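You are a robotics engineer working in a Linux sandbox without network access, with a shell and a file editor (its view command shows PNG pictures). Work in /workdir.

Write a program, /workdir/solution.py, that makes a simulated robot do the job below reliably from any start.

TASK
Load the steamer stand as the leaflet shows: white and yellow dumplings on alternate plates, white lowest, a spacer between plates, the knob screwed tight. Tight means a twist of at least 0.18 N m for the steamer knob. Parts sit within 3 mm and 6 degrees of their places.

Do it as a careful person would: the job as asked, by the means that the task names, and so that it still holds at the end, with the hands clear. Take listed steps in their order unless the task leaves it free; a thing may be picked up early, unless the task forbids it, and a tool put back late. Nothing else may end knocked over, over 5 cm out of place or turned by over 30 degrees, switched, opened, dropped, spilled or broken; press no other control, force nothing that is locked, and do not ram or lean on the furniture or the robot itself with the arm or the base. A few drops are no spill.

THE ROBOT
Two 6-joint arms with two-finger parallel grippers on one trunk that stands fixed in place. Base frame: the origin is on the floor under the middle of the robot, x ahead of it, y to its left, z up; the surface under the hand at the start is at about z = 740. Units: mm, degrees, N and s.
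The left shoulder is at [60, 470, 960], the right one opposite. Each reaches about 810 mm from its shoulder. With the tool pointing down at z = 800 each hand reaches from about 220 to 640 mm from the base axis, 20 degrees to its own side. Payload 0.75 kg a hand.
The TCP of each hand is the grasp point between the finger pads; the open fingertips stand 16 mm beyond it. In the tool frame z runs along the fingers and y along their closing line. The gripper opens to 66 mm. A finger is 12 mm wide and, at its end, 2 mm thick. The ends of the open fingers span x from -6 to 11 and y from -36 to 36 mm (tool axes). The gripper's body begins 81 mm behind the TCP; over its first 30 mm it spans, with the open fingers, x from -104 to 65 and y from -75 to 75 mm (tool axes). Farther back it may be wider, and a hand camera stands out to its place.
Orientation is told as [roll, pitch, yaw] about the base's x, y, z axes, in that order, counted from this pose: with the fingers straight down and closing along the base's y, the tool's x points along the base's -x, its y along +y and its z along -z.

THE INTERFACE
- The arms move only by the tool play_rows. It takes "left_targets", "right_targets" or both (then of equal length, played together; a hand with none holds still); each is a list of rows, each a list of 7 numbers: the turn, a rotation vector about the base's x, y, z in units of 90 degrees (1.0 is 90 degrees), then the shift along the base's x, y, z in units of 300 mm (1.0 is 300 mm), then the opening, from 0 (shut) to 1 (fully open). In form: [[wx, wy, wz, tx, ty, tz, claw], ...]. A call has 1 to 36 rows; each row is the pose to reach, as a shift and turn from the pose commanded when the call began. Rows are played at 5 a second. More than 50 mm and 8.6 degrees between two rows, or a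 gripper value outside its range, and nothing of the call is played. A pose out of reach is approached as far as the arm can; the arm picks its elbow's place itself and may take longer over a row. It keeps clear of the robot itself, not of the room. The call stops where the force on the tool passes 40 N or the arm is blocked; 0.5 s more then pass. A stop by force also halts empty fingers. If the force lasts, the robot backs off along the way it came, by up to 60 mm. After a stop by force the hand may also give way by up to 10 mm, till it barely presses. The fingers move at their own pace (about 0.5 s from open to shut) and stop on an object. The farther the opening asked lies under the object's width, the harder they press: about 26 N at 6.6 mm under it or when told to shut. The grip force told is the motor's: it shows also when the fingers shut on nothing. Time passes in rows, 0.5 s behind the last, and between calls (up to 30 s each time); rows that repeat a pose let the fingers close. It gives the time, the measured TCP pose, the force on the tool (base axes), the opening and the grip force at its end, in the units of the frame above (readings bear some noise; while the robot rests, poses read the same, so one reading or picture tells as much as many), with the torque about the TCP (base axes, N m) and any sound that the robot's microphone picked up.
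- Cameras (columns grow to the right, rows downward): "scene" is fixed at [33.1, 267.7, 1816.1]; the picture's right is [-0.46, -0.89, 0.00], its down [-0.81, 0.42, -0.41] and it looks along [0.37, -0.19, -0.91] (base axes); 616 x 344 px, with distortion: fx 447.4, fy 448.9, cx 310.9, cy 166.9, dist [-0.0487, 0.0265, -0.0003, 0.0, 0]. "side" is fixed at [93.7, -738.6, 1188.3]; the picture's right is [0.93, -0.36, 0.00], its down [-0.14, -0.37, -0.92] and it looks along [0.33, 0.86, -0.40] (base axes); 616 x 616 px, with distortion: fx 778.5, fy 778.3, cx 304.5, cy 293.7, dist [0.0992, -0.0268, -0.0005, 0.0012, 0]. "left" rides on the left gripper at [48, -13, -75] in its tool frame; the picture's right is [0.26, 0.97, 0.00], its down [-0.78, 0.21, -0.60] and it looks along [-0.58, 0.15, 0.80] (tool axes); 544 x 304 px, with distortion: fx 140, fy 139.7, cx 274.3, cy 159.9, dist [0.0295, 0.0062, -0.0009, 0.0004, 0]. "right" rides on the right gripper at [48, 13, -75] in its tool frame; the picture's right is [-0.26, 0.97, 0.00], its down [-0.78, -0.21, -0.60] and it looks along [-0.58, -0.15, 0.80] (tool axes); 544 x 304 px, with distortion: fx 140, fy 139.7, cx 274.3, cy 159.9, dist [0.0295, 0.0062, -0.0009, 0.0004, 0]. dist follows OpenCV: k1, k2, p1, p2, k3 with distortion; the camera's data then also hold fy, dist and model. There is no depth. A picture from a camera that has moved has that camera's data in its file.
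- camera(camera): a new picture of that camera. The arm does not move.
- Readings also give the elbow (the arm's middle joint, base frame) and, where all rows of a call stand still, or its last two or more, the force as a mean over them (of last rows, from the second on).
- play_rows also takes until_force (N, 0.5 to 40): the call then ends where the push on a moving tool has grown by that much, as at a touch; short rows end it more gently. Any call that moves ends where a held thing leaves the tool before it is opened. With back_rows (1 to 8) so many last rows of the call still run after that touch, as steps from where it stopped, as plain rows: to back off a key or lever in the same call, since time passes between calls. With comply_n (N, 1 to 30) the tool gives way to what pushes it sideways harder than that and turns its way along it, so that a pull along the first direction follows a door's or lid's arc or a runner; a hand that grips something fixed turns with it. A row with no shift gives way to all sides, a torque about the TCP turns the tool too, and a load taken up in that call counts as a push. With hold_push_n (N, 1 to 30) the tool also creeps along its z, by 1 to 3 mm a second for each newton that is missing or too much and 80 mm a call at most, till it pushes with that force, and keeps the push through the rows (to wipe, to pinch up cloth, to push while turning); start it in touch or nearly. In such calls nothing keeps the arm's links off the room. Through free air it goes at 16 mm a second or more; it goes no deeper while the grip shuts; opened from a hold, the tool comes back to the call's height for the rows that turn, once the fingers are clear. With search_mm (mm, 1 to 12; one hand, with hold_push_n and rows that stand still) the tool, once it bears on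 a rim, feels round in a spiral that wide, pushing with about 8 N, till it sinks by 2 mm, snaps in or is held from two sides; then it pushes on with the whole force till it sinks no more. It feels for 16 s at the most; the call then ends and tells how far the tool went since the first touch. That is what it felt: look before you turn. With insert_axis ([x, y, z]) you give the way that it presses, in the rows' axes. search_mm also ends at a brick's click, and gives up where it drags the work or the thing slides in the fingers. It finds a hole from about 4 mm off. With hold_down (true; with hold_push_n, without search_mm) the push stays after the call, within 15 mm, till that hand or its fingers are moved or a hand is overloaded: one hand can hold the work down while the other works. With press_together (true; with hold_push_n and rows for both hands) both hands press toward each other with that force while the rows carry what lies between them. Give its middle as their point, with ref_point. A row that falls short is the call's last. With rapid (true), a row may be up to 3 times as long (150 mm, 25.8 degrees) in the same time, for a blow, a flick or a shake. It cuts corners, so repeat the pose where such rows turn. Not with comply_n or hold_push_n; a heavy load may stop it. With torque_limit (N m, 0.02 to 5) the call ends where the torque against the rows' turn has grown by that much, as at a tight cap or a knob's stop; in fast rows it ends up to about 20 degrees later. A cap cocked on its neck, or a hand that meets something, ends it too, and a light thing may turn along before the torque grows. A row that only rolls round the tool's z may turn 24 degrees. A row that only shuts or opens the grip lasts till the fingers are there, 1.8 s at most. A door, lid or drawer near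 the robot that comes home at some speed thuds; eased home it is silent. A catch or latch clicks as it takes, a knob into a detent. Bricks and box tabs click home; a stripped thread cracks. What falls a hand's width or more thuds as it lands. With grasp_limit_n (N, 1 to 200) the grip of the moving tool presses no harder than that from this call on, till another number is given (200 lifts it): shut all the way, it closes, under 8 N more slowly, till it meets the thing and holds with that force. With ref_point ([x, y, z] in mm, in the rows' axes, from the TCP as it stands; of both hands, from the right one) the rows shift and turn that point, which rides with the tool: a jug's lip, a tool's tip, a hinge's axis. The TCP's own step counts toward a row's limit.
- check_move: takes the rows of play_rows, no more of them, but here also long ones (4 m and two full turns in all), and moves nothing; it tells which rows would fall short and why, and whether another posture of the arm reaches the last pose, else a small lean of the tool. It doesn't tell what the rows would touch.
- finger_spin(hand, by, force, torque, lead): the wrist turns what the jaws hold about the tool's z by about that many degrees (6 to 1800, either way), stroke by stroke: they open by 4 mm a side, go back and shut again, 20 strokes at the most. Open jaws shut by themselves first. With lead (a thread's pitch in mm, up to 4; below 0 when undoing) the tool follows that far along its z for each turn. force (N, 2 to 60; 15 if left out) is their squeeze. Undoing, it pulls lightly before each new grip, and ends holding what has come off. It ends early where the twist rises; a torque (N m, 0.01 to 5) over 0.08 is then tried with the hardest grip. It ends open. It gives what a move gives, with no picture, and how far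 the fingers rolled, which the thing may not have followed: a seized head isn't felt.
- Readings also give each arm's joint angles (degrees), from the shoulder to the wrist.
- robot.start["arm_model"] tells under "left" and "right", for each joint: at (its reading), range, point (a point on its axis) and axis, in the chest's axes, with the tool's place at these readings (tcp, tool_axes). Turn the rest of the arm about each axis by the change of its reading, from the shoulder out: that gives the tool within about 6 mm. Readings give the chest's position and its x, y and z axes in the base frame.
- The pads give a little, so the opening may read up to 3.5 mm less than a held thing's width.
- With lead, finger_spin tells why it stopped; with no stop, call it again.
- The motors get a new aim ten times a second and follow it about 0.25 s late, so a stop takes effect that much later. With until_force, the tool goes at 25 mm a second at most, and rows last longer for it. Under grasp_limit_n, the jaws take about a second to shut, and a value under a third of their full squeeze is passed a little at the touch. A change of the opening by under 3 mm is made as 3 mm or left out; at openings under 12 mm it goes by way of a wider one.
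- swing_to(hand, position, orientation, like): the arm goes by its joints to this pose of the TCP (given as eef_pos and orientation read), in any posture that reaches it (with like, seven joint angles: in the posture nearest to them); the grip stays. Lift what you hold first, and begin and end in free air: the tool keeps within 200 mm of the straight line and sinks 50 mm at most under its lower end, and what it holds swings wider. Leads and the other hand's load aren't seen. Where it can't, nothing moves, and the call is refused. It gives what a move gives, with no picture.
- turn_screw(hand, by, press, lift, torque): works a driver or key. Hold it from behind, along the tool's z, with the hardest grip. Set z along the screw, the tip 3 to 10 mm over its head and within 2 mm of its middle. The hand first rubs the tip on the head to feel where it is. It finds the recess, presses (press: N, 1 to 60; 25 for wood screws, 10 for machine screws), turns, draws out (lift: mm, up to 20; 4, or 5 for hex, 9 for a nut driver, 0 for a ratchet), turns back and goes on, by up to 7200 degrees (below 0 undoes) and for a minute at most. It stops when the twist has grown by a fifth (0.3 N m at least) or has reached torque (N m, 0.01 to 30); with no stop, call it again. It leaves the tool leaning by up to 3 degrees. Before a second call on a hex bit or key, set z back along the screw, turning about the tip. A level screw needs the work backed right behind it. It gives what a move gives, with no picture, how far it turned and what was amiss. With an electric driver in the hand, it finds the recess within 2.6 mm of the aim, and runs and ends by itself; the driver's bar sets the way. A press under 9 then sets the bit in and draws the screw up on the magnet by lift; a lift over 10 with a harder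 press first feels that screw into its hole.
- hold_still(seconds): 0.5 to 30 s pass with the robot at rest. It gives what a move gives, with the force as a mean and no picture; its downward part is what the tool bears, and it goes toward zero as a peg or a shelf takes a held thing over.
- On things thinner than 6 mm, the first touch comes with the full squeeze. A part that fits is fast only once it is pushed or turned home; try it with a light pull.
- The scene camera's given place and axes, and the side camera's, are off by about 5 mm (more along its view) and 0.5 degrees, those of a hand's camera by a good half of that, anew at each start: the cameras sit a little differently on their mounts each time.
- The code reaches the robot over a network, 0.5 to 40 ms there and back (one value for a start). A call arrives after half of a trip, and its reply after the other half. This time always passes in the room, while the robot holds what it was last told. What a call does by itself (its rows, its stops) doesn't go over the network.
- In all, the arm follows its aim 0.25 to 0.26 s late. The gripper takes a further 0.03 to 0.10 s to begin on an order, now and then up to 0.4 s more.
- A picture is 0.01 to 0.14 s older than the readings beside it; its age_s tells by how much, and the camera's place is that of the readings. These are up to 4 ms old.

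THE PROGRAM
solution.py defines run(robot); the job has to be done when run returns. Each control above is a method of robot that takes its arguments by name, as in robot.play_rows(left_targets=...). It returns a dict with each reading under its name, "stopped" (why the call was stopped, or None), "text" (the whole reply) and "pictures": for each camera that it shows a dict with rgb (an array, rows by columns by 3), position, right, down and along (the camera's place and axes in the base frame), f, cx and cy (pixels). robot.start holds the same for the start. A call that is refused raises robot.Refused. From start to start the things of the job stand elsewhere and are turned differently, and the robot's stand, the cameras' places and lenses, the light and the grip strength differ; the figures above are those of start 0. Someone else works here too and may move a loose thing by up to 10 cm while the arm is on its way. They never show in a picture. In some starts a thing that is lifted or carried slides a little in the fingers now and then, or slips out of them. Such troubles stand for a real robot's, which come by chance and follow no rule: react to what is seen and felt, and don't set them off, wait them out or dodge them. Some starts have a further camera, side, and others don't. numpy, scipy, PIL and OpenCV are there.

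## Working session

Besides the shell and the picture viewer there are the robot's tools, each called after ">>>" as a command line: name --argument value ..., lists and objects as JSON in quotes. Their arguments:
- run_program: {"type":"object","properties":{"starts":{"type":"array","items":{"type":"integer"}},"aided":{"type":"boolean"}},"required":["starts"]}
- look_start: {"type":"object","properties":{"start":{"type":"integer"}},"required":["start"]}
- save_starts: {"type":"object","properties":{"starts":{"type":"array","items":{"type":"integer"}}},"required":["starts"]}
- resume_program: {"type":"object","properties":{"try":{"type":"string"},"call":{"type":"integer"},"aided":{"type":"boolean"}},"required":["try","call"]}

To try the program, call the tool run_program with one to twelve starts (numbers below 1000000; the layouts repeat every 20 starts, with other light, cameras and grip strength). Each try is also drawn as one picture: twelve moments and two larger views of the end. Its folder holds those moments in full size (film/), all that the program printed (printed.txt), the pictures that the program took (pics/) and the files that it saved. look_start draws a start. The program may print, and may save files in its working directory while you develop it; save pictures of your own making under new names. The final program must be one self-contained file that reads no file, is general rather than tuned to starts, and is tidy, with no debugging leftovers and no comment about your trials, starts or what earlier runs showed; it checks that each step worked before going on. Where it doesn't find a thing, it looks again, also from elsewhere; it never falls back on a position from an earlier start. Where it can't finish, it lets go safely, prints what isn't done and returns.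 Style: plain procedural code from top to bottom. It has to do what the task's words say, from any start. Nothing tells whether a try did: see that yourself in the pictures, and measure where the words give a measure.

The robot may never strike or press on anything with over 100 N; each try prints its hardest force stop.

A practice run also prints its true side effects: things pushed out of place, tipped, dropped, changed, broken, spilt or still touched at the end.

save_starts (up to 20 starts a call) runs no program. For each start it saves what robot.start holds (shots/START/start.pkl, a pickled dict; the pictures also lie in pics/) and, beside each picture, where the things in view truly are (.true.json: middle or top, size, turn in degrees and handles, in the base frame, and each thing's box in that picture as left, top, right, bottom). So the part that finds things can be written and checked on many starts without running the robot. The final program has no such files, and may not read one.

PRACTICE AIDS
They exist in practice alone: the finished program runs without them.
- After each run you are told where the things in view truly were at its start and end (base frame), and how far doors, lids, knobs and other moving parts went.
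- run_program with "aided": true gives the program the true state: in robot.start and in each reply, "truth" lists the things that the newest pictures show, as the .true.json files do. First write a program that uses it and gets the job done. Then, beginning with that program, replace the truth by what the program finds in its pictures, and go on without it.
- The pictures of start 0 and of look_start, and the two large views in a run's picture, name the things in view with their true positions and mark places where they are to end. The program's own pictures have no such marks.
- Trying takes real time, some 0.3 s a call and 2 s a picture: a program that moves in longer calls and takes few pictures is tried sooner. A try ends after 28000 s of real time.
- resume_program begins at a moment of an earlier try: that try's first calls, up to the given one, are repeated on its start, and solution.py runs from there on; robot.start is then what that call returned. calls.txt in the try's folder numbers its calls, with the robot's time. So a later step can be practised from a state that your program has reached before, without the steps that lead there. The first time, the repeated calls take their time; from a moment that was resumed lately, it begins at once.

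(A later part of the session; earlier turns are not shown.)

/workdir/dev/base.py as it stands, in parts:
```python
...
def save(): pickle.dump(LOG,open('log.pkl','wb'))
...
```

>>> run_program --starts '[122,123,124,125,127,128,129,131,132,133,134,135]'

```text
start 122: the program ran to its end; ended at 1247 s after 843 calls; force stops 0; side effects: none; picture: runs/048_start122/film.png
truly, at the start (base frame, mm): steamer stand middle [516.0, 1.0, 826.0], turned -98.0 degrees; steamer plate middle [366.0, 225.0, 754.0], turned -90.0 degrees; white dumpling middle [351.0, -174.0, 759.0], turned 19.0 degrees; white dumpling middle [345.0, -233.0, 759.0], turned 46.0 degrees; white dumpling middle [338.0, -290.0, 759.0], turned -57.0 degrees; brass spacer middle [285.0, 110.0, 750.0], turned -59.0 degrees; steamer plate middle [569.0, 211.0, 754.0], turned -72.0 degrees; yellow dumpling middle [463.0, -185.0, 759.0], turned -3.0 degrees; yellow dumpling middle [458.0, -241.0, 759.0], turned -162.0 degrees; yellow dumpling middle [453.0, -300.0, 759.0], turned 117.0 degrees; brass spacer middle [358.0, 76.0, 750.0], turned -88.0 degrees; steamer plate middle [366.0, 405.0, 754.0], turned -40.0 degrees; white dumpling middle [407.0, -180.0, 759.0], turned -127.0 degrees; white dumpling middle [401.0, -236.0, 759.0], turned 7.0 degrees; white dumpling middle [395.0, -293.0, 759.0], turned 47.0 degrees; brass spacer middle [393.0, -90.0, 750.0], turned 170.0 degrees
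truly, at the end (base frame, mm): steamer stand middle [394.0, -49.0, 826.0], turned -99.0 degrees; steamer plate middle [394.0, -48.0, 763.0], turned -68.0 degrees; white dumpling middle [361.0, -22.0, 768.0], turned 68.0 degrees; white dumpling middle [434.0, -32.0, 852.0], turned 124.0 degrees; white dumpling middle [360.0, -22.0, 852.0], turned 32.0 degrees; brass spacer middle [394.0, -48.0, 872.0], turned -70.0 degrees; steamer plate middle [394.0, -48.0, 805.0], turned -128.0 degrees; yellow dumpling middle [401.0, -6.0, 810.0], turned -14.0 degrees; yellow dumpling middle [355.0, -65.0, 810.0], turned -133.0 degrees; yellow dumpling middle [428.0, -75.0, 894.0], turned 178.0 degrees; brass spacer middle [394.0, -48.0, 788.0], turned -57.0 degrees; steamer plate middle [394.0, -48.0, 847.0], turned 172.0 degrees; white dumpling middle [434.0, -32.0, 768.0], turned -108.0 degrees; white dumpling middle [388.0, -90.0, 768.0], turned -14.0 degrees; white dumpling middle [387.0, -90.0, 852.0], turned 135.0 degrees; brass spacer middle [394.0, -48.0, 830.0], turned 161.0 degrees
The steamer is loaded and its knob is tight.

start 123: the program ran to its end; ended at 1241 s after 844 calls; force stops 0; side effects: none; picture: runs/048_start123/film.png
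truly, at the start (base frame, mm): steamer stand middle [459.0, 15.0, 826.0], turned -108.0 degrees; steamer plate middle [298.0, 213.0, 754.0], turned -95.0 degrees; white dumpling middle [381.0, -208.0, 759.0], turned 30.0 degrees; white dumpling middle [386.0, -268.0, 759.0], turned 56.0 degrees; white dumpling middle [390.0, -324.0, 759.0], turned -46.0 degrees; brass spacer middle [267.0, 94.0, 750.0], turned -78.0 degrees; steamer plate middle [498.0, 225.0, 754.0], turned -65.0 degrees; yellow dumpling middle [494.0, -198.0, 759.0], turned 8.0 degrees; yellow dumpling middle [499.0, -255.0, 759.0], turned -152.0 degrees; yellow dumpling middle [505.0, -314.0, 759.0], turned 128.0 degrees; brass spacer middle [305.0, 35.0, 750.0], turned -87.0 degrees; steamer plate middle [308.0, 422.0, 754.0], turned -37.0 degrees; white dumpling middle [438.0, -204.0, 759.0], turned -117.0 degrees; white dumpling middle [442.0, -260.0, 759.0], turned 18.0 degrees; white dumpling middle [446.0, -317.0, 759.0], turned 57.0 degrees; brass spacer middle [262.0, 25.0, 750.0], turned -99.0 degrees
truly, at the end (base frame, mm): steamer stand middle [432.0, -86.0, 826.0], turned -120.0 degrees; steamer plate middle [432.0, -86.0, 763.0], turned -29.0 degrees; white dumpling middle [453.0, -124.0, 768.0], turned -14.0 degrees; white dumpling middle [387.0, -88.0, 768.0], turned 103.0 degrees; white dumpling middle [388.0, -87.0, 852.0], turned 16.0 degrees; brass spacer middle [432.0, -87.0, 788.0], turned -34.0 degrees; steamer plate middle [431.0, -86.0, 847.0], turned -150.0 degrees; yellow dumpling middle [475.0, -85.0, 810.0], turned 22.0 degrees; yellow dumpling middle [410.0, -124.0, 810.0], turned -140.0 degrees; yellow dumpling middle [409.0, -50.0, 894.0], turned -178.0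 degrees; brass spacer middle [432.0, -86.0, 830.0], turned -117.0 degrees; steamer plate middle [432.0, -86.0, 805.0], turned 151.0 degrees; white dumpling middle [453.0, -48.0, 768.0], turned -85.0 degrees; white dumpling middle [453.0, -49.0, 852.0], turned -60.0 degrees; white dumpling middle [453.0, -124.0, 852.0], turned 71.0 degrees; brass spacer middle [431.0, -86.0, 872.0], turned -127.0 degrees
The steamer is loaded and its knob is tight.

start 124: the program ran to its end; ended at 1216 s after 843 calls; force stops 0; side effects: none; picture: runs/048_start124/film.png
truly, at the start (base frame, mm): steamer stand middle [448.0, -59.0, 826.0], turned -116.0 degrees; steamer plate middle [316.0, 175.0, 754.0], turned -90.0 degrees; white dumpling middle [341.0, -274.0, 759.0], turned 29.0 degrees; white dumpling middle [345.0, -334.0, 759.0], turned 55.0 degrees; white dumpling middle [348.0, -391.0, 759.0], turned -47.0 degrees; brass spacer middle [264.0, 66.0, 750.0], turned -61.0 degrees; steamer plate middle [527.0, 185.0, 754.0], turned -82.0 degrees; yellow dumpling middle [453.0, -266.0, 759.0], turned 7.0 degrees; yellow dumpling middle [458.0, -322.0, 759.0], turned -152.0 degrees; yellow dumpling middle [463.0, -381.0, 759.0], turned 127.0 degrees; brass spacer middle [254.0, 2.0, 750.0], turned -88.0 degrees; steamer plate middle [316.0, 355.0, 754.0], turned -40.0 degrees; white dumpling middle [397.0, -271.0, 759.0], turned -117.0 degrees; white dumpling middle [401.0, -327.0, 759.0], turned 17.0 degrees; white dumpling middle [405.0, -384.0, 759.0], turned 57.0 degrees; brass spacer middle [236.0, -40.0, 750.0], turned -65.0 degrees
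truly, at the end (base frame, mm): steamer stand middle [422.0, -85.0, 826.0], turned -113.0 degrees; steamer plate middle [422.0, -85.0, 847.0], turned 173.0 degrees; white dumpling middle [388.0, -61.0, 768.0], turned 116.0 degrees; white dumpling middle [461.0, -70.0, 852.0], turned 174.0 degrees; white dumpling middle [415.0, -128.0, 852.0], turned -127.0 degrees; brass spacer middle [422.0, -85.0, 788.0], turned -55.0 degrees; steamer plate middle [422.0, -85.0, 805.0], turned -127.0 degrees; yellow dumpling middle [427.0, -43.0, 810.0], turned 27.0 degrees; yellow dumpling middle [382.0, -101.0, 810.0], turned -113.0 degrees; yellow dumpling middle [456.0, -111.0, 894.0], turned 178.0 degrees; brass spacer middle [422.0, -85.0, 830.0], turned -119.0 degrees; steamer plate middle [422.0, -85.0, 763.0], turned 174.0 degrees; white dumpling middle [462.0, -68.0, 768.0], turned 10.0 degrees; white dumpling middle [418.0, -128.0, 768.0], turned -14.0 degrees; white dumpling middle [387.0, -59.0, 852.0], turned 134.0 degrees; brass spacer middle [422.0, -86.0, 872.0], turned -107.0 degrees
The steamer is loaded and its knob is tight.

start 125: the program ran to its end; ended at 1256 s after 833 calls; force stops 0; side effects: none; picture: runs/048_start125/film.png
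truly, at the start (base frame, mm): steamer stand middle [520.0, 22.0, 826.0], turned -86.0 degrees; steamer plate middle [366.0, 225.0, 754.0], turned -90.0 degrees; white dumpling middle [379.0, -214.0, 759.0], turned 23.0 degrees; white dumpling middle [376.0, -273.0, 759.0], turned 49.0 degrees; white dumpling middle [372.0, -330.0, 759.0], turned -54.0 degrees; brass spacer middle [397.0, 38.0, 750.0], turned -69.0 degrees; steamer plate middle [561.0, 222.0, 754.0], turned -75.0 degrees; yellow dumpling middle [492.0, -219.0, 759.0], turned 0.0 degrees; yellow dumpling middle [489.0, -275.0, 759.0], turned -159.0 degrees; yellow dumpling middle [487.0, -334.0, 759.0], turned 121.0 degrees; brass spacer middle [414.0, 94.0, 750.0], turned -77.0 degrees; steamer plate middle [366.0, 405.0, 754.0], turned -40.0 degrees; white dumpling middle [435.0, -217.0, 759.0], turned -124.0 degrees; white dumpling middle [432.0, -273.0, 759.0], turned 10.0 degrees; white dumpling middle [429.0, -330.0, 759.0], turned 50.0 degrees; brass spacer middle [329.0, 57.0, 750.0], turned -82.0 degrees
truly, at the end (base frame, mm): steamer stand middle [433.0, -91.0, 826.0], turned -92.0 degrees; steamer plate middle [433.0, -91.0, 889.0], turned -14.0 degrees; white dumpling middle [402.0, -60.0, 768.0], turned 72.0 degrees; white dumpling middle [474.0, -81.0, 852.0], turned 118.0 degrees; white dumpling middle [421.0, -132.0, 852.0], turned 26.0 degrees; brass spacer middle [433.0, -91.0, 788.0], turned -109.0 degrees; steamer plate middle [433.0, -91.0, 805.0], turned -136.0 degrees; yellow dumpling middle [462.0, -122.0, 810.0], turned 7.0 degrees; yellow dumpling middle [392.0, -103.0, 810.0], turned -139.0 degrees; yellow dumpling middle [463.0, -121.0, 894.0], turned 159.0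 degrees; brass spacer middle [433.0, -91.0, 872.0], turned -127.0 degrees; steamer plate middle [433.0, -91.0, 763.0], turned 165.0 degrees; white dumpling middle [473.0, -80.0, 768.0], turned -105.0 degrees; white dumpling middle [422.0, -131.0, 768.0], turned 61.0 degrees; white dumpling middle [402.0, -61.0, 852.0], turned 110.0 degrees; brass spacer middle [433.0, -91.0, 830.0], turned -83.0 degrees
Mishap: the stand is not where it should be.
The steamer is loaded and its knob is tight.

start 127: the program ran to its end; ended at 1244 s after 853 calls; force stops 0; side effects: none; picture: runs/048_start127/film.png
truly, at the start (base frame, mm): steamer stand middle [489.0, 14.0, 826.0], turned -72.0 degrees; steamer plate middle [366.0, 225.0, 754.0], turned -90.0 degrees; white dumpling middle [331.0, -194.0, 759.0], turned 33.0 degrees; white dumpling middle [340.0, -253.0, 759.0], turned 59.0 degrees; white dumpling middle [346.0, -309.0, 759.0], turned -43.0 degrees; brass spacer middle [301.0, 85.0, 750.0], turned -90.0 degrees; steamer plate middle [548.0, 225.0, 754.0], turned -65.0 degrees; yellow dumpling middle [443.0, -178.0, 759.0], turned 11.0 degrees; yellow dumpling middle [451.0, -234.0, 759.0], turned -149.0 degrees; yellow dumpling middle [460.0, -292.0, 759.0], turned 131.0 degrees; brass spacer middle [372.0, 111.0, 750.0], turned -11.0 degrees; steamer plate middle [365.0, 442.0, 754.0], turned -40.0 degrees; white dumpling middle [388.0, -187.0, 759.0], turned -113.0 degrees; white dumpling middle [395.0, -242.0, 759.0], turned 21.0 degrees; white dumpling middle [402.0, -299.0, 759.0], turned 60.0 degrees; brass spacer middle [359.0, 26.0, 750.0], turned 64.0 degrees
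truly, at the end (base frame, mm): steamer stand middle [390.0, -59.0, 826.0], turned -78.0 degrees; steamer plate middle [390.0, -59.0, 847.0], turned 170.0 degrees; white dumpling middle [358.0, -32.0, 768.0], turned 82.0 degrees; white dumpling middle [431.0, -44.0, 852.0], turned 137.0 degrees; white dumpling middle [382.0, -101.0, 852.0], turned -125.0 degrees; brass spacer middle [390.0, -59.0, 788.0], turned -110.0 degrees; steamer plate middle [390.0, -59.0, 805.0], turned -130.0 degrees; yellow dumpling middle [398.0, -17.0, 810.0], turned -112.0 degrees; yellow dumpling middle [350.0, -74.0, 810.0], turned -132.0 degrees; yellow dumpling middle [423.0, -86.0, 894.0], turned 177.0 degrees; brass spacer middle [390.0, -59.0, 872.0], turned -74.0 degrees; steamer plate middle [390.0, -59.0, 763.0], turned 170.0 degrees; white dumpling middle [430.0, -44.0, 768.0], turned -114.0 degrees; white dumpling middle [382.0, -101.0, 768.0], turned -2.0 degrees; white dumpling middle [358.0, -31.0, 852.0], turned 129.0 degrees; brass spacer middle [390.0, -59.0, 830.0], turned 43.0 degrees
The steamer is loaded and its knob is tight.

start 128: the program ran to its end; ended at 1276 s after 882 calls; force stops 0; side effects: none; picture: runs/048_start128/film.png
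truly, at the start (base frame, mm): steamer stand middle [524.0, -31.0, 826.0], turned -75.0 degrees; steamer plate middle [416.0, 175.0, 754.0], turned -90.0 degrees; white dumpling middle [503.0, -198.0, 759.0], turned 6.0 degrees; white dumpling middle [483.0, -254.0, 759.0], turned 32.0 degrees; white dumpling middle [462.0, -307.0, 759.0], turned -71.0 degrees; brass spacer middle [328.0, -49.0, 750.0], turned -83.0 degrees; steamer plate middle [598.0, 175.0, 754.0], turned -65.0 degrees; yellow dumpling middle [610.0, -235.0, 759.0], turned -17.0 degrees; yellow dumpling middle [591.0, -289.0, 759.0], turned -176.0 degrees; yellow dumpling middle [572.0, -345.0, 759.0], turned 104.0 degrees; brass spacer middle [416.0, -67.0, 750.0], turned -79.0 degrees; steamer plate middle [414.0, 360.0, 754.0], turned -36.0 degrees; white dumpling middle [556.0, -217.0, 759.0], turned -141.0 degrees; white dumpling middle [537.0, -270.0, 759.0], turned -7.0 degrees; white dumpling middle [517.0, -324.0, 759.0], turned 33.0 degrees; brass spacer middle [398.0, 30.0, 750.0], turned 103.0 degrees
truly, at the end (base frame, mm): steamer stand middle [426.0, -83.0, 826.0], turned -72.0 degrees; steamer plate middle [426.0, -83.0, 805.0], turned -87.0 degrees; white dumpling middle [448.0, -119.0, 768.0], turned 17.0 degrees; white dumpling middle [445.0, -44.0, 768.0], turned 32.0 degrees; white dumpling middle [448.0, -119.0, 852.0], turned -121.0 degrees; brass spacer middle [426.0, -83.0, 830.0], turned -92.0 degrees; steamer plate middle [426.0, -83.0, 889.0], turned -88.0 degrees; yellow dumpling middle [467.0, -79.0, 810.0], turned 25.0 degrees; yellow dumpling middle [402.0, -48.0, 810.0], turned -144.0 degrees; yellow dumpling middle [405.0, -120.0, 810.0], turned 135.0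 degrees; brass spacer middle [426.0, -83.0, 872.0], turned -147.0 degrees; steamer plate middle [425.0, -83.0, 763.0], turned -147.0 degrees; white dumpling middle [383.0, -85.0, 768.0], turned -130.0 degrees; white dumpling middle [445.0, -45.0, 852.0], turned -6.0 degrees; white dumpling middle [383.0, -85.0, 852.0], turned 65.0 degrees; brass spacer middle [426.0, -83.0, 788.0], turned 72.0 degrees
The steamer is loaded and its knob is tight.

start 129: the program ran to its end; ended at 1245 s after 807 calls; force stops 0; side effects: none; picture: runs/048_start129/film.png
truly, at the start (base frame, mm): steamer stand middle [419.0, -40.0, 826.0], turned -98.0 degrees; steamer plate middle [308.0, 171.0, 754.0], turned -93.0 degrees; white dumpling middle [363.0, -259.0, 759.0], turned 14.0 degrees; white dumpling middle [352.0, -318.0, 759.0], turned 40.0 degrees; white dumpling middle [340.0, -373.0, 759.0], turned -62.0 degrees; brass spacer middle [245.0, 15.0, 750.0], turned -65.0 degrees; steamer plate middle [498.0, 175.0, 754.0], turned -65.0 degrees; yellow dumpling middle [474.0, -280.0, 759.0], turned -8.0 degrees; yellow dumpling middle [464.0, -335.0, 759.0], turned -167.0 degrees; yellow dumpling middle [454.0, -393.0, 759.0], turned 112.0 degrees; brass spacer middle [311.0, -24.0, 750.0], turned -105.0 degrees; steamer plate middle [316.0, 354.0, 754.0], turned -37.0 degrees; white dumpling middle [419.0, -270.0, 759.0], turned -132.0 degrees; white dumpling middle [408.0, -325.0, 759.0], turned 2.0 degrees; white dumpling middle [397.0, -381.0, 759.0], turned 42.0 degrees; brass spacer middle [340.0, -149.0, 750.0], turned 95.0 degrees
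truly, at the end (base frame, mm): steamer stand middle [436.0, -93.0, 826.0], turned -97.0 degrees; steamer plate middle [436.0, -93.0, 805.0], turned -15.0 degrees; white dumpling middle [406.0, -64.0, 768.0], turned 77.0 degrees; white dumpling middle [478.0, -82.0, 852.0], turned 141.0 degrees; white dumpling middle [406.0, -63.0, 852.0], turned 28.0 degrees; brass spacer middle [435.0, -93.0, 872.0], turned -93.0 degrees; steamer plate middle [436.0, -93.0, 847.0], turned -75.0 degrees; yellow dumpling middle [448.0, -50.0, 810.0], turned 14.0 degrees; yellow dumpling middle [395.0, -103.0, 810.0], turned -124.0 degrees; yellow dumpling middle [466.0, -123.0, 894.0], turned -177.0 degrees; brass spacer middle [436.0, -93.0, 830.0], turned -137.0 degrees; steamer plate middle [436.0, -93.0, 763.0], turned 165.0 degrees; white dumpling middle [477.0, -81.0, 768.0], turned -101.0 degrees; white dumpling middle [425.0, -135.0, 768.0], turned -17.0 degrees; white dumpling middle [424.0, -133.0, 852.0], turned -18.0 degrees; brass spacer middle [436.0, -93.0, 788.0], turned 135.0 degrees
Mishap: the plate slipped out of the fingers.
The steamer is loaded and its knob is tight.

start 131: the program ran to its end; ended at 1341 s after 921 calls; force stops 0; side effects: none; picture: runs/048_start131/film.png
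truly, at the start (base frame, mm): steamer stand middle [503.0, -145.0, 826.0], turned -86.0 degrees; steamer plate middle [366.0, 75.0, 754.0], turned -90.0 degrees; white dumpling middle [343.0, -408.0, 759.0], turned 48.0 degrees; white dumpling middle [366.0, -463.0, 759.0], turned 74.0 degrees; white dumpling middle [387.0, -516.0, 759.0], turned -28.0 degrees; brass spacer middle [301.0, -42.0, 750.0], turned -150.0 degrees; steamer plate middle [593.0, 59.0, 754.0], turned -82.0 degrees; yellow dumpling middle [447.0, -364.0, 759.0], turned 26.0 degrees; yellow dumpling middle [469.0, -416.0, 759.0], turned -134.0 degrees; yellow dumpling middle [493.0, -470.0, 759.0], turned 146.0 degrees; brass spacer middle [428.0, -34.0, 750.0], turned -73.0 degrees; steamer plate middle [362.0, 267.0, 754.0], turned -40.0 degrees; white dumpling middle [395.0, -386.0, 759.0], turned -99.0 degrees; white dumpling middle [416.0, -439.0, 759.0], turned 36.0 degrees; white dumpling middle [438.0, -492.0, 759.0], turned 75.0 degrees; brass spacer middle [330.0, -170.0, 750.0], turned -3.0 degrees
truly, at the end (base frame, mm): steamer stand middle [438.0, -106.0, 826.0], turned -87.0 degrees; steamer plate middle [438.0, -107.0, 763.0], turned -137.0 degrees; white dumpling middle [466.0, -137.0, 768.0], turned -12.0 degrees; white dumpling middle [450.0, -68.0, 852.0], turned 14.0 degrees; white dumpling middle [396.0, -115.0, 852.0], turned 80.0 degrees; brass spacer middle [438.0, -107.0, 830.0], turned -177.0 degrees; steamer plate middle [438.0, -107.0, 889.0], turned -77.0 degrees; yellow dumpling middle [409.0, -76.0, 810.0], turned 99.0 degrees; yellow dumpling middle [479.0, -97.0, 894.0], turned -54.0 degrees; yellow dumpling middle [425.0, -147.0, 894.0], turned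 -155.0 degrees; brass spacer middle [437.0, -107.0, 872.0], turned -75.0 degrees; steamer plate middle [438.0, -107.0, 847.0], turned -137.0 degrees; white dumpling middle [449.0, -65.0, 768.0], turned -40.0 degrees; white dumpling middle [396.0, -116.0, 768.0], turned 105.0 degrees; white dumpling middle [465.0, -139.0, 852.0], turned -14.0 degrees; brass spacer middle [438.0, -107.0, 788.0], turned -34.0 degrees
The steamer is loaded and its knob is tight.

start 132: the program ran to its end; ended at 1276 s after 869 calls; force stops 0; side effects: none; picture: runs/048_start132/film.png
truly, at the start (base frame, mm): steamer stand middle [472.0, 29.0, 826.0], turned -101.0 degrees; steamer plate middle [366.0, 225.0, 754.0], turned -90.0 degrees; white dumpling middle [384.0, -236.0, 759.0], turned 54.0 degrees; white dumpling middle [413.0, -289.0, 759.0], turned 80.0 degrees; white dumpling middle [438.0, -340.0, 759.0], turned -23.0 degrees; brass spacer middle [294.0, 20.0, 750.0], turned -74.0 degrees; steamer plate middle [548.0, 225.0, 754.0], turned -65.0 degrees; yellow dumpling middle [484.0, -182.0, 759.0], turned 31.0 degrees; yellow dumpling middle [511.0, -232.0, 759.0], turned -128.0 degrees; yellow dumpling middle [540.0, -284.0, 759.0], turned 152.0 degrees; brass spacer middle [319.0, 101.0, 750.0], turned 70.0 degrees; steamer plate middle [366.0, 436.0, 754.0], turned -41.0 degrees; white dumpling middle [434.0, -210.0, 759.0], turned -93.0 degrees; white dumpling middle [461.0, -260.0, 759.0], turned 41.0 degrees; white dumpling middle [488.0, -310.0, 759.0], turned 81.0 degrees; brass spacer middle [361.0, 50.0, 750.0], turned -103.0 degrees
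truly, at the end (base frame, mm): steamer stand middle [401.0, -62.0, 826.0], turned -111.0 degrees; steamer plate middle [401.0, -62.0, 847.0], turned 163.0 degrees; white dumpling middle [369.0, -31.0, 768.0], turned 96.0 degrees; white dumpling middle [441.0, -52.0, 852.0], turned 152.0 degrees; white dumpling middle [389.0, -102.0, 852.0], turned 50.0 degrees; brass spacer middle [400.0, -62.0, 830.0], turned -114.0 degrees; steamer plate middle [401.0, -62.0, 805.0], turned -136.0 degrees; yellow dumpling middle [411.0, -21.0, 810.0], turned 3.0 degrees; yellow dumpling middle [360.0, -72.0, 810.0], turned -113.0 degrees; yellow dumpling middle [429.0, -93.0, 894.0], turned 174.0 degrees; brass spacer middle [400.0, -62.0, 872.0], turned 162.0 degrees; steamer plate middle [401.0, -62.0, 763.0], turned 165.0 degrees; white dumpling middle [441.0, -51.0, 768.0], turned -90.0 degrees; white dumpling middle [388.0, -104.0, 768.0], turned 35.0 degrees; white dumpling middle [372.0, -31.0, 852.0], turned 133.0 degrees; brass spacer middle [401.0, -62.0, 788.0], turned 1.0 degrees
Mishap: the stand is not where it should be.
The steamer is loaded and its knob is tight.

start 133: the program ran to its end; ended at 1176 s after 820 calls; force stops 0; side effects: none; picture: runs/048_start133/film.png
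truly, at the start (base frame, mm): steamer stand middle [530.0, -54.0, 826.0], turned 43.0 degrees; steamer plate middle [407.0, 166.0, 754.0], turned -84.0 degrees; white dumpling middle [430.0, -238.0, 759.0], turned 13.0 degrees; white dumpling middle [418.0, -296.0, 759.0], turned 39.0 degrees; white dumpling middle [405.0, -351.0, 759.0], turned -63.0 degrees; brass spacer middle [341.0, 41.0, 750.0], turned -58.0 degrees; steamer plate middle [622.0, 159.0, 754.0], turned -65.0 degrees; yellow dumpling middle [541.0, -261.0, 759.0], turned -9.0 degrees; yellow dumpling middle [530.0, -316.0, 759.0], turned -168.0 degrees; yellow dumpling middle [518.0, -374.0, 759.0], turned 111.0 degrees; brass spacer middle [408.0, -15.0, 750.0], turned -70.0 degrees; steamer plate middle [405.0, 355.0, 754.0], turned -40.0 degrees; white dumpling middle [486.0, -250.0, 759.0], turned -133.0 degrees; white dumpling middle [473.0, -305.0, 759.0], turned 1.0 degrees; white dumpling middle [461.0, -361.0, 759.0], turned 41.0 degrees; brass spacer middle [338.0, -53.0, 750.0], turned -92.0 degrees
truly, at the end (base frame, mm): steamer stand middle [438.0, -99.0, 826.0], turned 42.0 degrees; steamer plate middle [438.0, -99.0, 847.0], turned -147.0 degrees; white dumpling middle [458.0, -61.0, 768.0], turned 21.0 degrees; white dumpling middle [395.0, -101.0, 768.0], turned 79.0 degrees; white dumpling middle [461.0, -135.0, 852.0], turned -125.0 degrees; brass spacer middle [438.0, -100.0, 872.0], turned -79.0 degrees; steamer plate middle [438.0, -100.0, 889.0], turned -89.0 degrees; yellow dumpling middle [480.0, -98.0, 810.0], turned 10.0 degrees; yellow dumpling middle [417.0, -137.0, 810.0], turned -149.0 degrees; yellow dumpling middle [416.0, -63.0, 894.0], turned 170.0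 degrees; brass spacer middle [438.0, -99.0, 830.0], turned -91.0 degrees; steamer plate middle [439.0, -100.0, 763.0], turned -149.0 degrees; white dumpling middle [461.0, -137.0, 768.0], turned -124.0 degrees; white dumpling middle [457.0, -62.0, 852.0], turned -60.0 degrees; white dumpling middle [395.0, -101.0, 852.0], turned 89.0 degrees; brass spacer middle [439.0, -100.0, 788.0], turned -63.0 degrees
The steamer is loaded and its knob is tight.

start 134: the program ran to its end; ended at 1234 s after 820 calls; force stops 0; side effects: none; picture: runs/048_start134/film.png
truly, at the start (base frame, mm): steamer stand middle [426.0, -49.0, 826.0], turned -60.0 degrees; steamer plate middle [306.0, 169.0, 754.0], turned -95.0 degrees; white dumpling middle [407.0, -224.0, 759.0], turned -1.0 degrees; white dumpling middle [381.0, -278.0, 759.0], turned 25.0 degrees; white dumpling middle [355.0, -328.0, 759.0], turned -77.0 degrees; brass spacer middle [264.0, 55.0, 750.0], turned -80.0 degrees; steamer plate middle [513.0, 164.0, 754.0], turned -70.0 degrees; yellow dumpling middle [509.0, -273.0, 759.0], turned -23.0 degrees; yellow dumpling middle [485.0, -324.0, 759.0], turned 178.0 degrees; yellow dumpling middle [459.0, -377.0, 759.0], turned 97.0 degrees; brass spacer middle [305.0, 55.0, 750.0], turned -103.0 degrees; steamer plate middle [310.0, 384.0, 754.0], turned -40.0 degrees; white dumpling middle [458.0, -249.0, 759.0], turned -147.0 degrees; white dumpling middle [433.0, -299.0, 759.0], turned -13.0 degrees; white dumpling middle [407.0, -351.0, 759.0], turned 27.0 degrees; brass spacer middle [248.0, -22.0, 750.0], turned -67.0 degrees
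truly, at the end (base frame, mm): steamer stand middle [416.0, -81.0, 826.0], turned -58.0 degrees; steamer plate middle [416.0, -81.0, 847.0], turned 164.0 degrees; white dumpling middle [456.0, -69.0, 768.0], turned 139.0 degrees; white dumpling middle [407.0, -123.0, 768.0], turned 6.0 degrees; white dumpling middle [385.0, -50.0, 852.0], turned 12.0 degrees; brass spacer middle [416.0, -81.0, 872.0], turned -102.0 degrees; steamer plate middle [416.0, -81.0, 889.0], turned -14.0 degrees; yellow dumpling middle [428.0, -40.0, 810.0], turned -24.0 degrees; yellow dumpling middle [448.0, -111.0, 810.0], turned 176.0 degrees; yellow dumpling middle [446.0, -111.0, 894.0], turned 166.0 degrees; brass spacer middle [416.0, -81.0, 788.0], turned -93.0 degrees; steamer plate middle [416.0, -81.0, 805.0], turned 105.0 degrees; white dumpling middle [386.0, -53.0, 768.0], turned -107.0 degrees; white dumpling middle [456.0, -71.0, 852.0], turned 46.0 degrees; white dumpling middle [404.0, -122.0, 852.0], turned -3.0 degrees; brass spacer middle [416.0, -81.0, 830.0], turned -131.0 degrees
Mishap: the plate slipped out of the fingers.
The steamer is loaded and its knob is tight.

start 135: the program ran to its end; ended at 1294 s after 901 calls; force stops 0; side effects: none; picture: runs/048_start135/film.png
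truly, at the start (base frame, mm): steamer stand middle [550.0, 32.0, 826.0], turned -81.0 degrees; steamer plate middle [416.0, 225.0, 754.0], turned -90.0 degrees; white dumpling middle [455.0, -188.0, 759.0], turned 14.0 degrees; white dumpling middle [443.0, -246.0, 759.0], turned 40.0 degrees; white dumpling middle [430.0, -301.0, 759.0], turned -63.0 degrees; brass spacer middle [369.0, 123.0, 750.0], turned 159.0 degrees; steamer plate middle [604.0, 220.0, 754.0], turned -71.0 degrees; yellow dumpling middle [565.0, -210.0, 759.0], turned -9.0 degrees; yellow dumpling middle [554.0, -266.0, 759.0], turned -168.0 degrees; yellow dumpling middle [543.0, -324.0, 759.0], turned 112.0 degrees; brass spacer middle [440.0, -78.0, 750.0], turned -110.0 degrees; steamer plate middle [415.0, 429.0, 754.0], turned -45.0 degrees; white dumpling middle [510.0, -200.0, 759.0], turned -133.0 degrees; white dumpling middle [498.0, -255.0, 759.0], turned 1.0 degrees; white dumpling middle [486.0, -311.0, 759.0], turned 41.0 degrees; brass spacer middle [424.0, 23.0, 750.0], turned -63.0 degrees
truly, at the end (base frame, mm): steamer stand middle [399.0, -54.0, 826.0], turned -84.0 degrees; steamer plate middle [399.0, -54.0, 763.0], turned -145.0 degrees; white dumpling middle [422.0, -90.0, 768.0], turned 10.0 degrees; white dumpling middle [355.0, -57.0, 768.0], turned 76.0 degrees; white dumpling middle [422.0, -89.0, 852.0], turned -126.0 degrees; brass spacer middle [399.0, -54.0, 872.0], turned 180.0 degrees; steamer plate middle [399.0, -54.0, 889.0], turned -86.0 degrees; yellow dumpling middle [441.0, -50.0, 810.0], turned 18.0 degrees; yellow dumpling middle [375.0, -18.0, 810.0], turned -144.0 degrees; yellow dumpling middle [376.0, -19.0, 894.0], turned 169.0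 degrees; brass spacer middle [399.0, -54.0, 788.0], turned -123.0 degrees; steamer plate middle [399.0, -54.0, 805.0], turned 154.0 degrees; white dumpling middle [416.0, -16.0, 768.0], turned -148.0 degrees; white dumpling middle [417.0, -17.0, 852.0], turned -1.0 degrees; white dumpling middle [356.0, -56.0, 852.0], turned 92.0 degrees; brass spacer middle [399.0, -54.0, 830.0], turned -85.0 degrees
The steamer is loaded and its knob is tight.
```

```bash
cd /workdir && cat dev/chk_tail.py && cat > dev/chk048.py <<'E'
R={
122:([(394,-48,763,-68),(394,-48,805,-128),(394,-48,847,172)],[(361,-22,768),(434,-32,852),(360,-22,852),(401,-6,810),(355,-65,810),(428,-75,894),(434,-32,768),(388,-90,768),(387,-90,852)]),
123:([(432,-86,763,-29),(431,-86,847,-150),(432,-86,805,151)],[(453,-124,768),(387,-88,768),(388,-87,852),(475,-85,810),(410,-124,810),(409,-50,894),(453,-48,768),(453,-49,852),(453,-124,852)]),
124:([(422,-85,847,173),(422,-85,805,-127),(422,-85,763,174)],[(388,-61,768),(461,-70,852),(415,-128,852),(427,-43,810),(382,-101,810),(456,-111,894),(462,-68,768),(418,-128,768),(387,-59,852)]),
125:([(433,-91,889,-14),(433,-91,805,-136),(433,-91,763,165)],[(402,-60,768),(474,-81,852),(421,-132,852),(462,-122,810),(392,-103,810),(463,-121,894),(473,-80,768),(422,-131,768),(402,-61,852)]),
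127:([(390,-59,847,170),(390,-59,805,-130),(390,-59,763,170)],[(358,-32,768),(431,-44,852),(382,-101,852),(398,-17,810),(350,-74,810),(423,-86,894),(430,-44,768),(382,-101,768),(358,-31,852)]),
128:([(426,-83,805,-87),(426,-83,889,-88),(425,-83,763,-147)],[(448,-119,768),(445,-44,768),(448,-119,852),(467,-79,810),(402,-48,810),(405,-120,810),(383,-85,768),(445,-45,852),(383,-85,852)]),
129:([(436,-93,805,-15),(436,-93,847,-75),(436,-93,763,165)],[(406,-64,768),(478,-82,852),(406,-63,852),(448,-50,810),(395,-103,810),(466,-123,894),(477,-81,768),(425,-135,768),(424,-133,852)]),
131:([(438,-107,763,-137),(438,-107,889,-77),(438,-107,847,-137)],[(466,-137,768),(450,-68,852),(396,-115,852),(409,-76,810),(479,-97,894),(425,-147,894),(449,-65,768),(396,-116,768),(465,-139,852)]),
132:([(401,-62,847,163),(401,-62,805,-136),(401,-62,763,165)],[(369,-31,768),(441,-52,852),(389,-102,852),(411,-21,810),(360,-72,810),(429,-93,894),(441,-51,768),(388,-104,768),(372,-31,852)]),
133:([(438,-99,847,-147),(438,-100,889,-89),(439,-100,763,-149)],[(458,-61,768),(395,-101,768),(461,-135,852),(480,-98,810),(417,-137,810),(416,-63,894),(461,-137,768),(457,-62,852),(395,-101,852)]),
134:([(416,-81,847,164),(416,-81,889,-14),(416,-81,805,105)],[(456,-69,768),(407,-123,768),(385,-50,852),(428,-40,810),(448,-111,810),(446,-111,894),(386,-53,768),(456,-71,852),(404,-122,852)]),
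135:([(399,-54,763,-145),(399,-54,889,-86),(399,-54,805,154)],[(422,-90,768),(355,-57,768),(422,-89,852),(441,-50,810),(375,-18,810),(376,-19,894),(416,-16,768),(417,-17,852),(356,-56,852)]),
}
exec(open('/workdir/dev/chk_tail.py').read())
E
python dev/chk048.py; python - <<'E'
from PIL import Image, ImageDraw
import glob
ds=sorted(glob.glob('/workdir/runs/048*'))
W=Image.new('RGB',(640*3,360*4))
for i,d in enumerate(ds):
    im=Image.open(d+'/film.png').convert('RGB').crop((0,620,640,980)); ImageDraw.Draw(im).text((5,345),d[-3:],fill=(255,0,0)); W.paste(im,(640*(i%3),360*(i//3)))
W.save('/workdir/v/a.png')
E
```

```text
allr=[]
for s,(P,D) in R.items():
    lv={round((p[2]-763)/42):p for p in P}
    yaws=[((p[3]-60*l+60)%120) for l,p in lv.items()]
    y0=yaws[0]; dev=[(y-y0+60)%120-60 for y in yaws]
    out=[]
    for d in D:
        l=round((d[2]-768)/42)
        if l in lv: c=np.array(lv[l][:2],float); yaw=lv[l][3]; m=''
        else: c=np.mean([p[:2] for p in P],0); yaw=y0+np.mean(dev)-60+60*l; m='*'
        a=np.radians(yaw+90+120*np.arange(3)); W=c+43*np.c_[np.cos(a),np.sin(a)]
        e=np.array(d[:2])-W; k=np.linalg.norm(e,axis=1).argmin()
        rad=e[k]@[np.cos(a[k]),np.sin(a[k])]; tan=e[k]@[-np.sin(a[k]),np.cos(a[k])]
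        out.append("%.1f%s"%(np.linalg.norm(e[k]),m)); allr.append((l,rad,tan,*e[k],m==''))
    print(s,'stagger',dev,' '.join(out))
A=np.array(allr)
for l in range(4): print(l,A[A[:,0]==l][:,1:5].mean(0).round(2),A[A[:,0]==l][:,1:5].std(0).round(2))
Traceback (most recent call last):
  File "/workdir/dev/chk048.py", line 15, in <module>
    exec(open('/workdir/dev/chk_tail.py').read())
    ~~~~^^^^^^^^^^^^^^^^^^^^^^^^^^^^^^^^^^^^^^^^^
  File "<string>", line 9, in <module>
NameError: name 'np' is not defined
```

View /workdir/v/a.png

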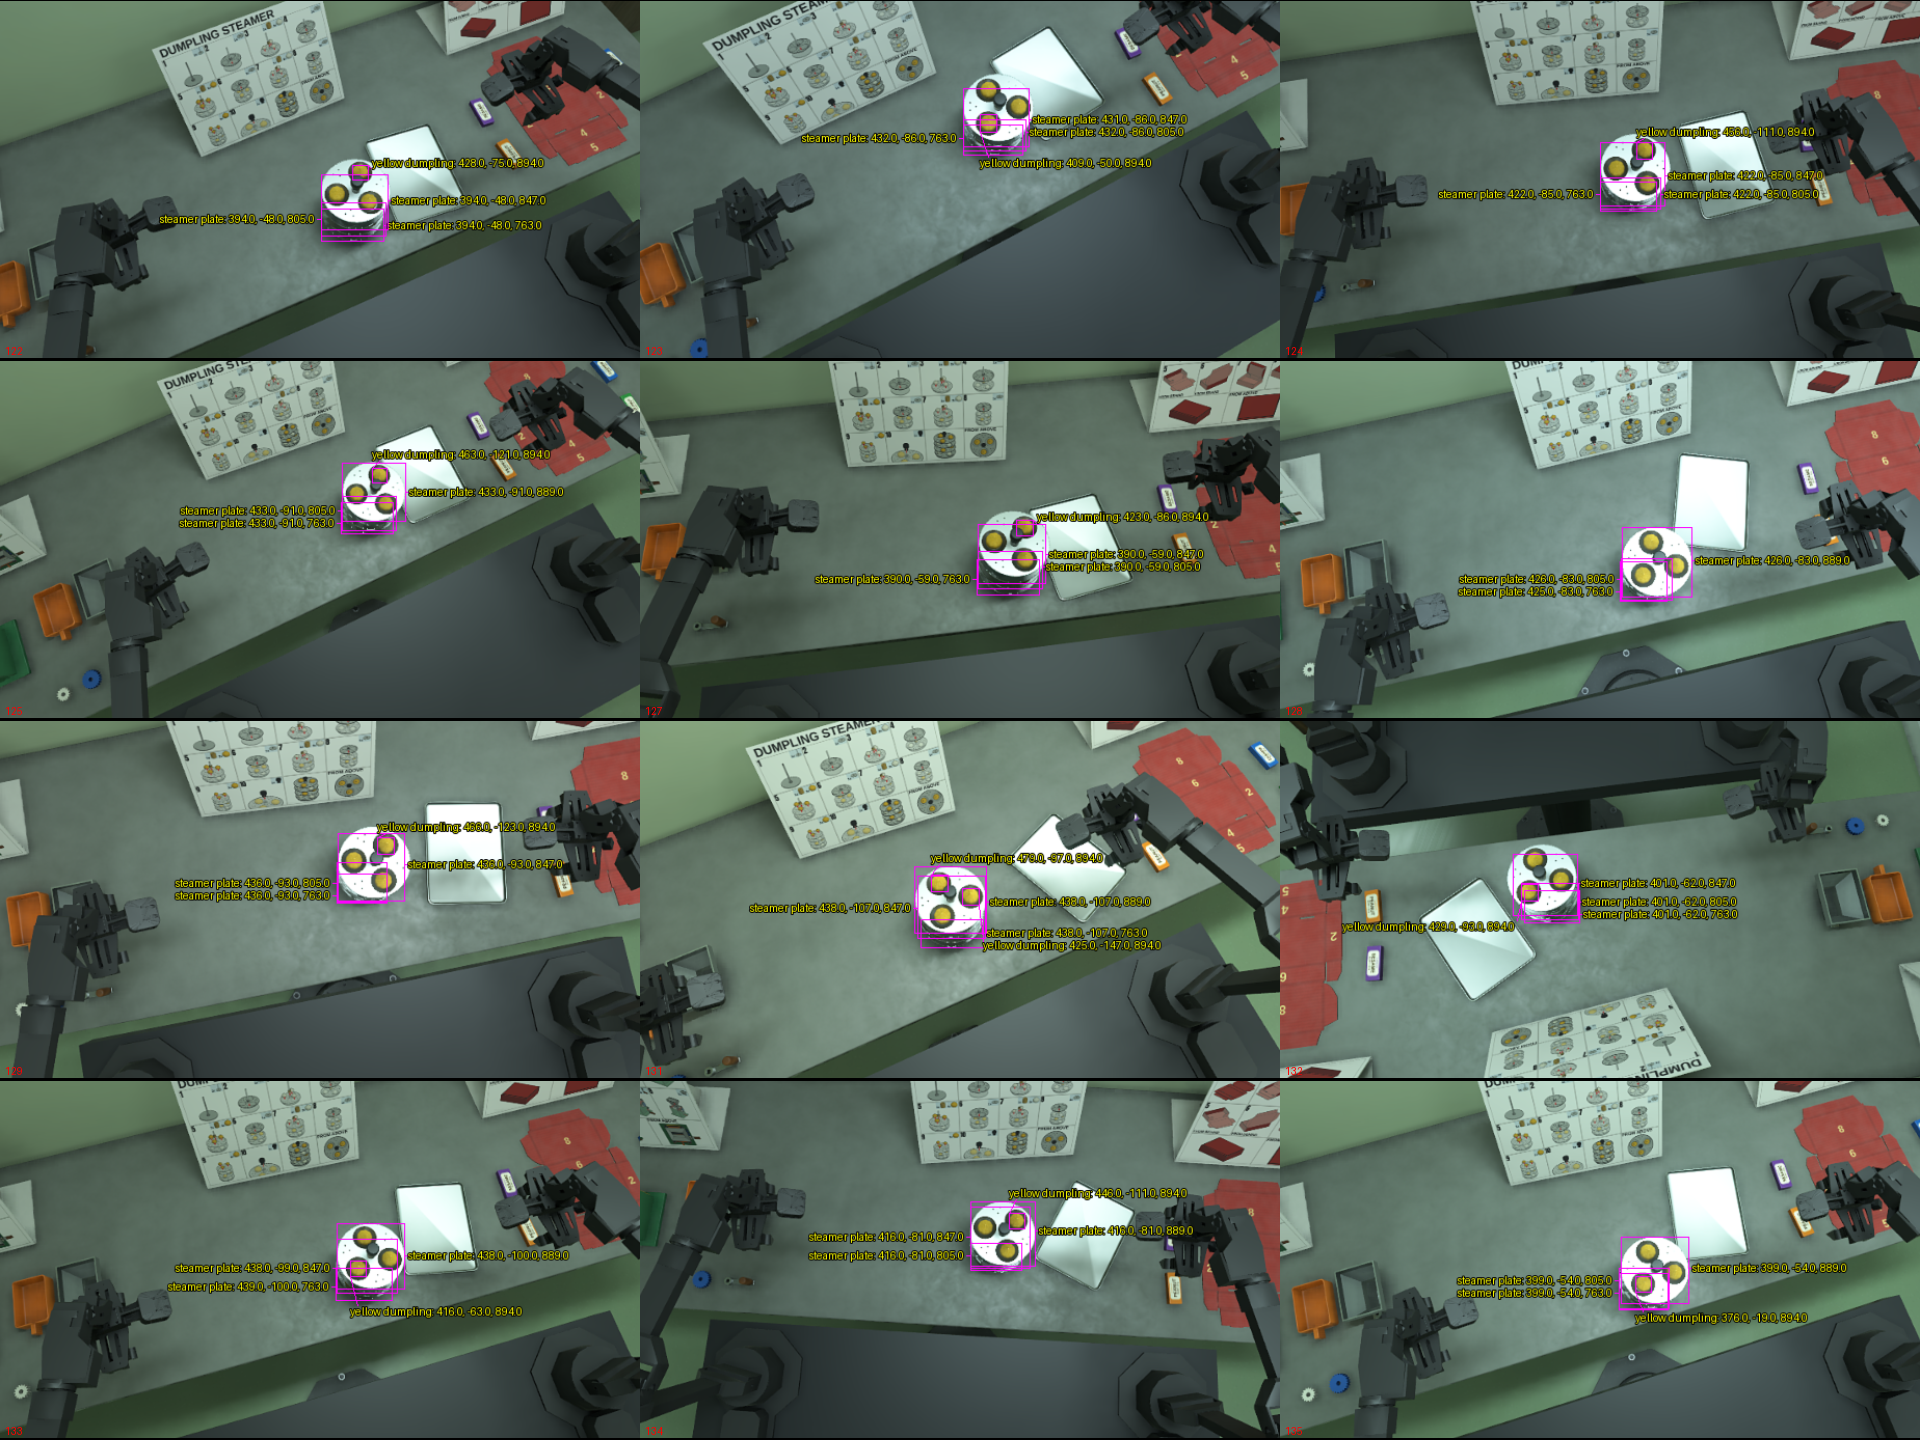

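```bash
cd /workdir && sed -i '1i import numpy as np' dev/chk048.py && python dev/chk048.py; tail -30 runs/048_start122/calls.txt | cut -c1-260
```

```text
122 stagger [0, 0, 0] 1.0 0.2 0.5 1.2 1.2 0.5* 0.2 0.6 1.2
123 stagger [0, -1, 0] 1.6 2.4 1.0 0.2 1.2 1.2* 0.4 0.6 0.9
124 stagger [0, 0, 1] 1.5 1.9 1.8 0.7 0.9 0.6* 0.9 0.5 0.7
125 stagger [0, -2, -1] 0.8 1.2* 1.0* 0.9 1.8 0.9 1.5 1.5 0.7*
127 stagger [0, 0, 0] 1.1 0.7 0.6 0.6 0.5 0.6* 0.5 0.6 1.0
128 stagger [0, -1, 0] 0.4 0.8 0.9* 2.6 1.2 2.0 1.0 0.5* 0.3*
129 stagger [0, 0, 0] 1.5 0.5 0.6 1.7 1.2 0.6* 1.0 0.5 1.8
131 stagger [0, 0, 0] 2.0 2.2 1.7 0.6* 1.0 1.2 1.8 0.7 2.4
132 stagger [0, 1, 2] 1.7 1.9 1.3 1.9 0.8 1.9* 1.5 1.9 0.6
133 stagger [0, -2, -2] 2.3 1.0 0.4 1.4* 1.1* 0.2 0.2 1.4 0.3
134 stagger [0, 2, 1] 1.8* 2.2* 1.1 1.0 1.6 0.9 2.4* 1.8 0.4
135 stagger [0, -1, -1] 1.8 1.4 1.4* 1.3 0.4 1.2 1.5 1.9* 1.3*
0 [-0.22  0.17 -0.42 -0.03] [1.   0.93 1.01 0.87]
1 [-0.32  0.06 -0.13  0.11] [0.71 1.03 0.97 0.84]
2 [-0.46 -0.35 -0.42 -0.11] [0.78 0.74 0.76 0.85]
3 [-0.54 -0.25 -0.44 -0.01] [0.46 0.67 0.7  0.56]
814 1208.8 s play_rows
815 1209.9 s play_rows
816 1211.0 s play_rows
817 1212.1 s play_rows
818 1213.3 s play_rows
819 1214.4 s play_rows
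820 1215.5 s play_rows
821 1216.6 s play_rows
822 1217.8 s play_rows
823 1218.9 s play_rows
824 1220.1 s play_rows
825 1221.2 s play_rows
826 1222.3 s play_rows
827 1223.5 s play_rows
828 1224.7 s play_rows
829 1226.0 s play_rows
830 1227.3 s play_rows
831 1229.7 s play_rows
832 1232.0 s play_rows
833 1232.0 s camera
834 1233.2 s play_rows
835 1234.3 s play_rows
836 1236.3 s play_rows
837 1237.7 s play_rows
838 1238.8 s play_rows
839 1239.7 s play_rows
840 1240.7 s play_rows
841 1242.0 s play_rows
842 1243.5 s play_rows
843 1247.0 s play_rows
```

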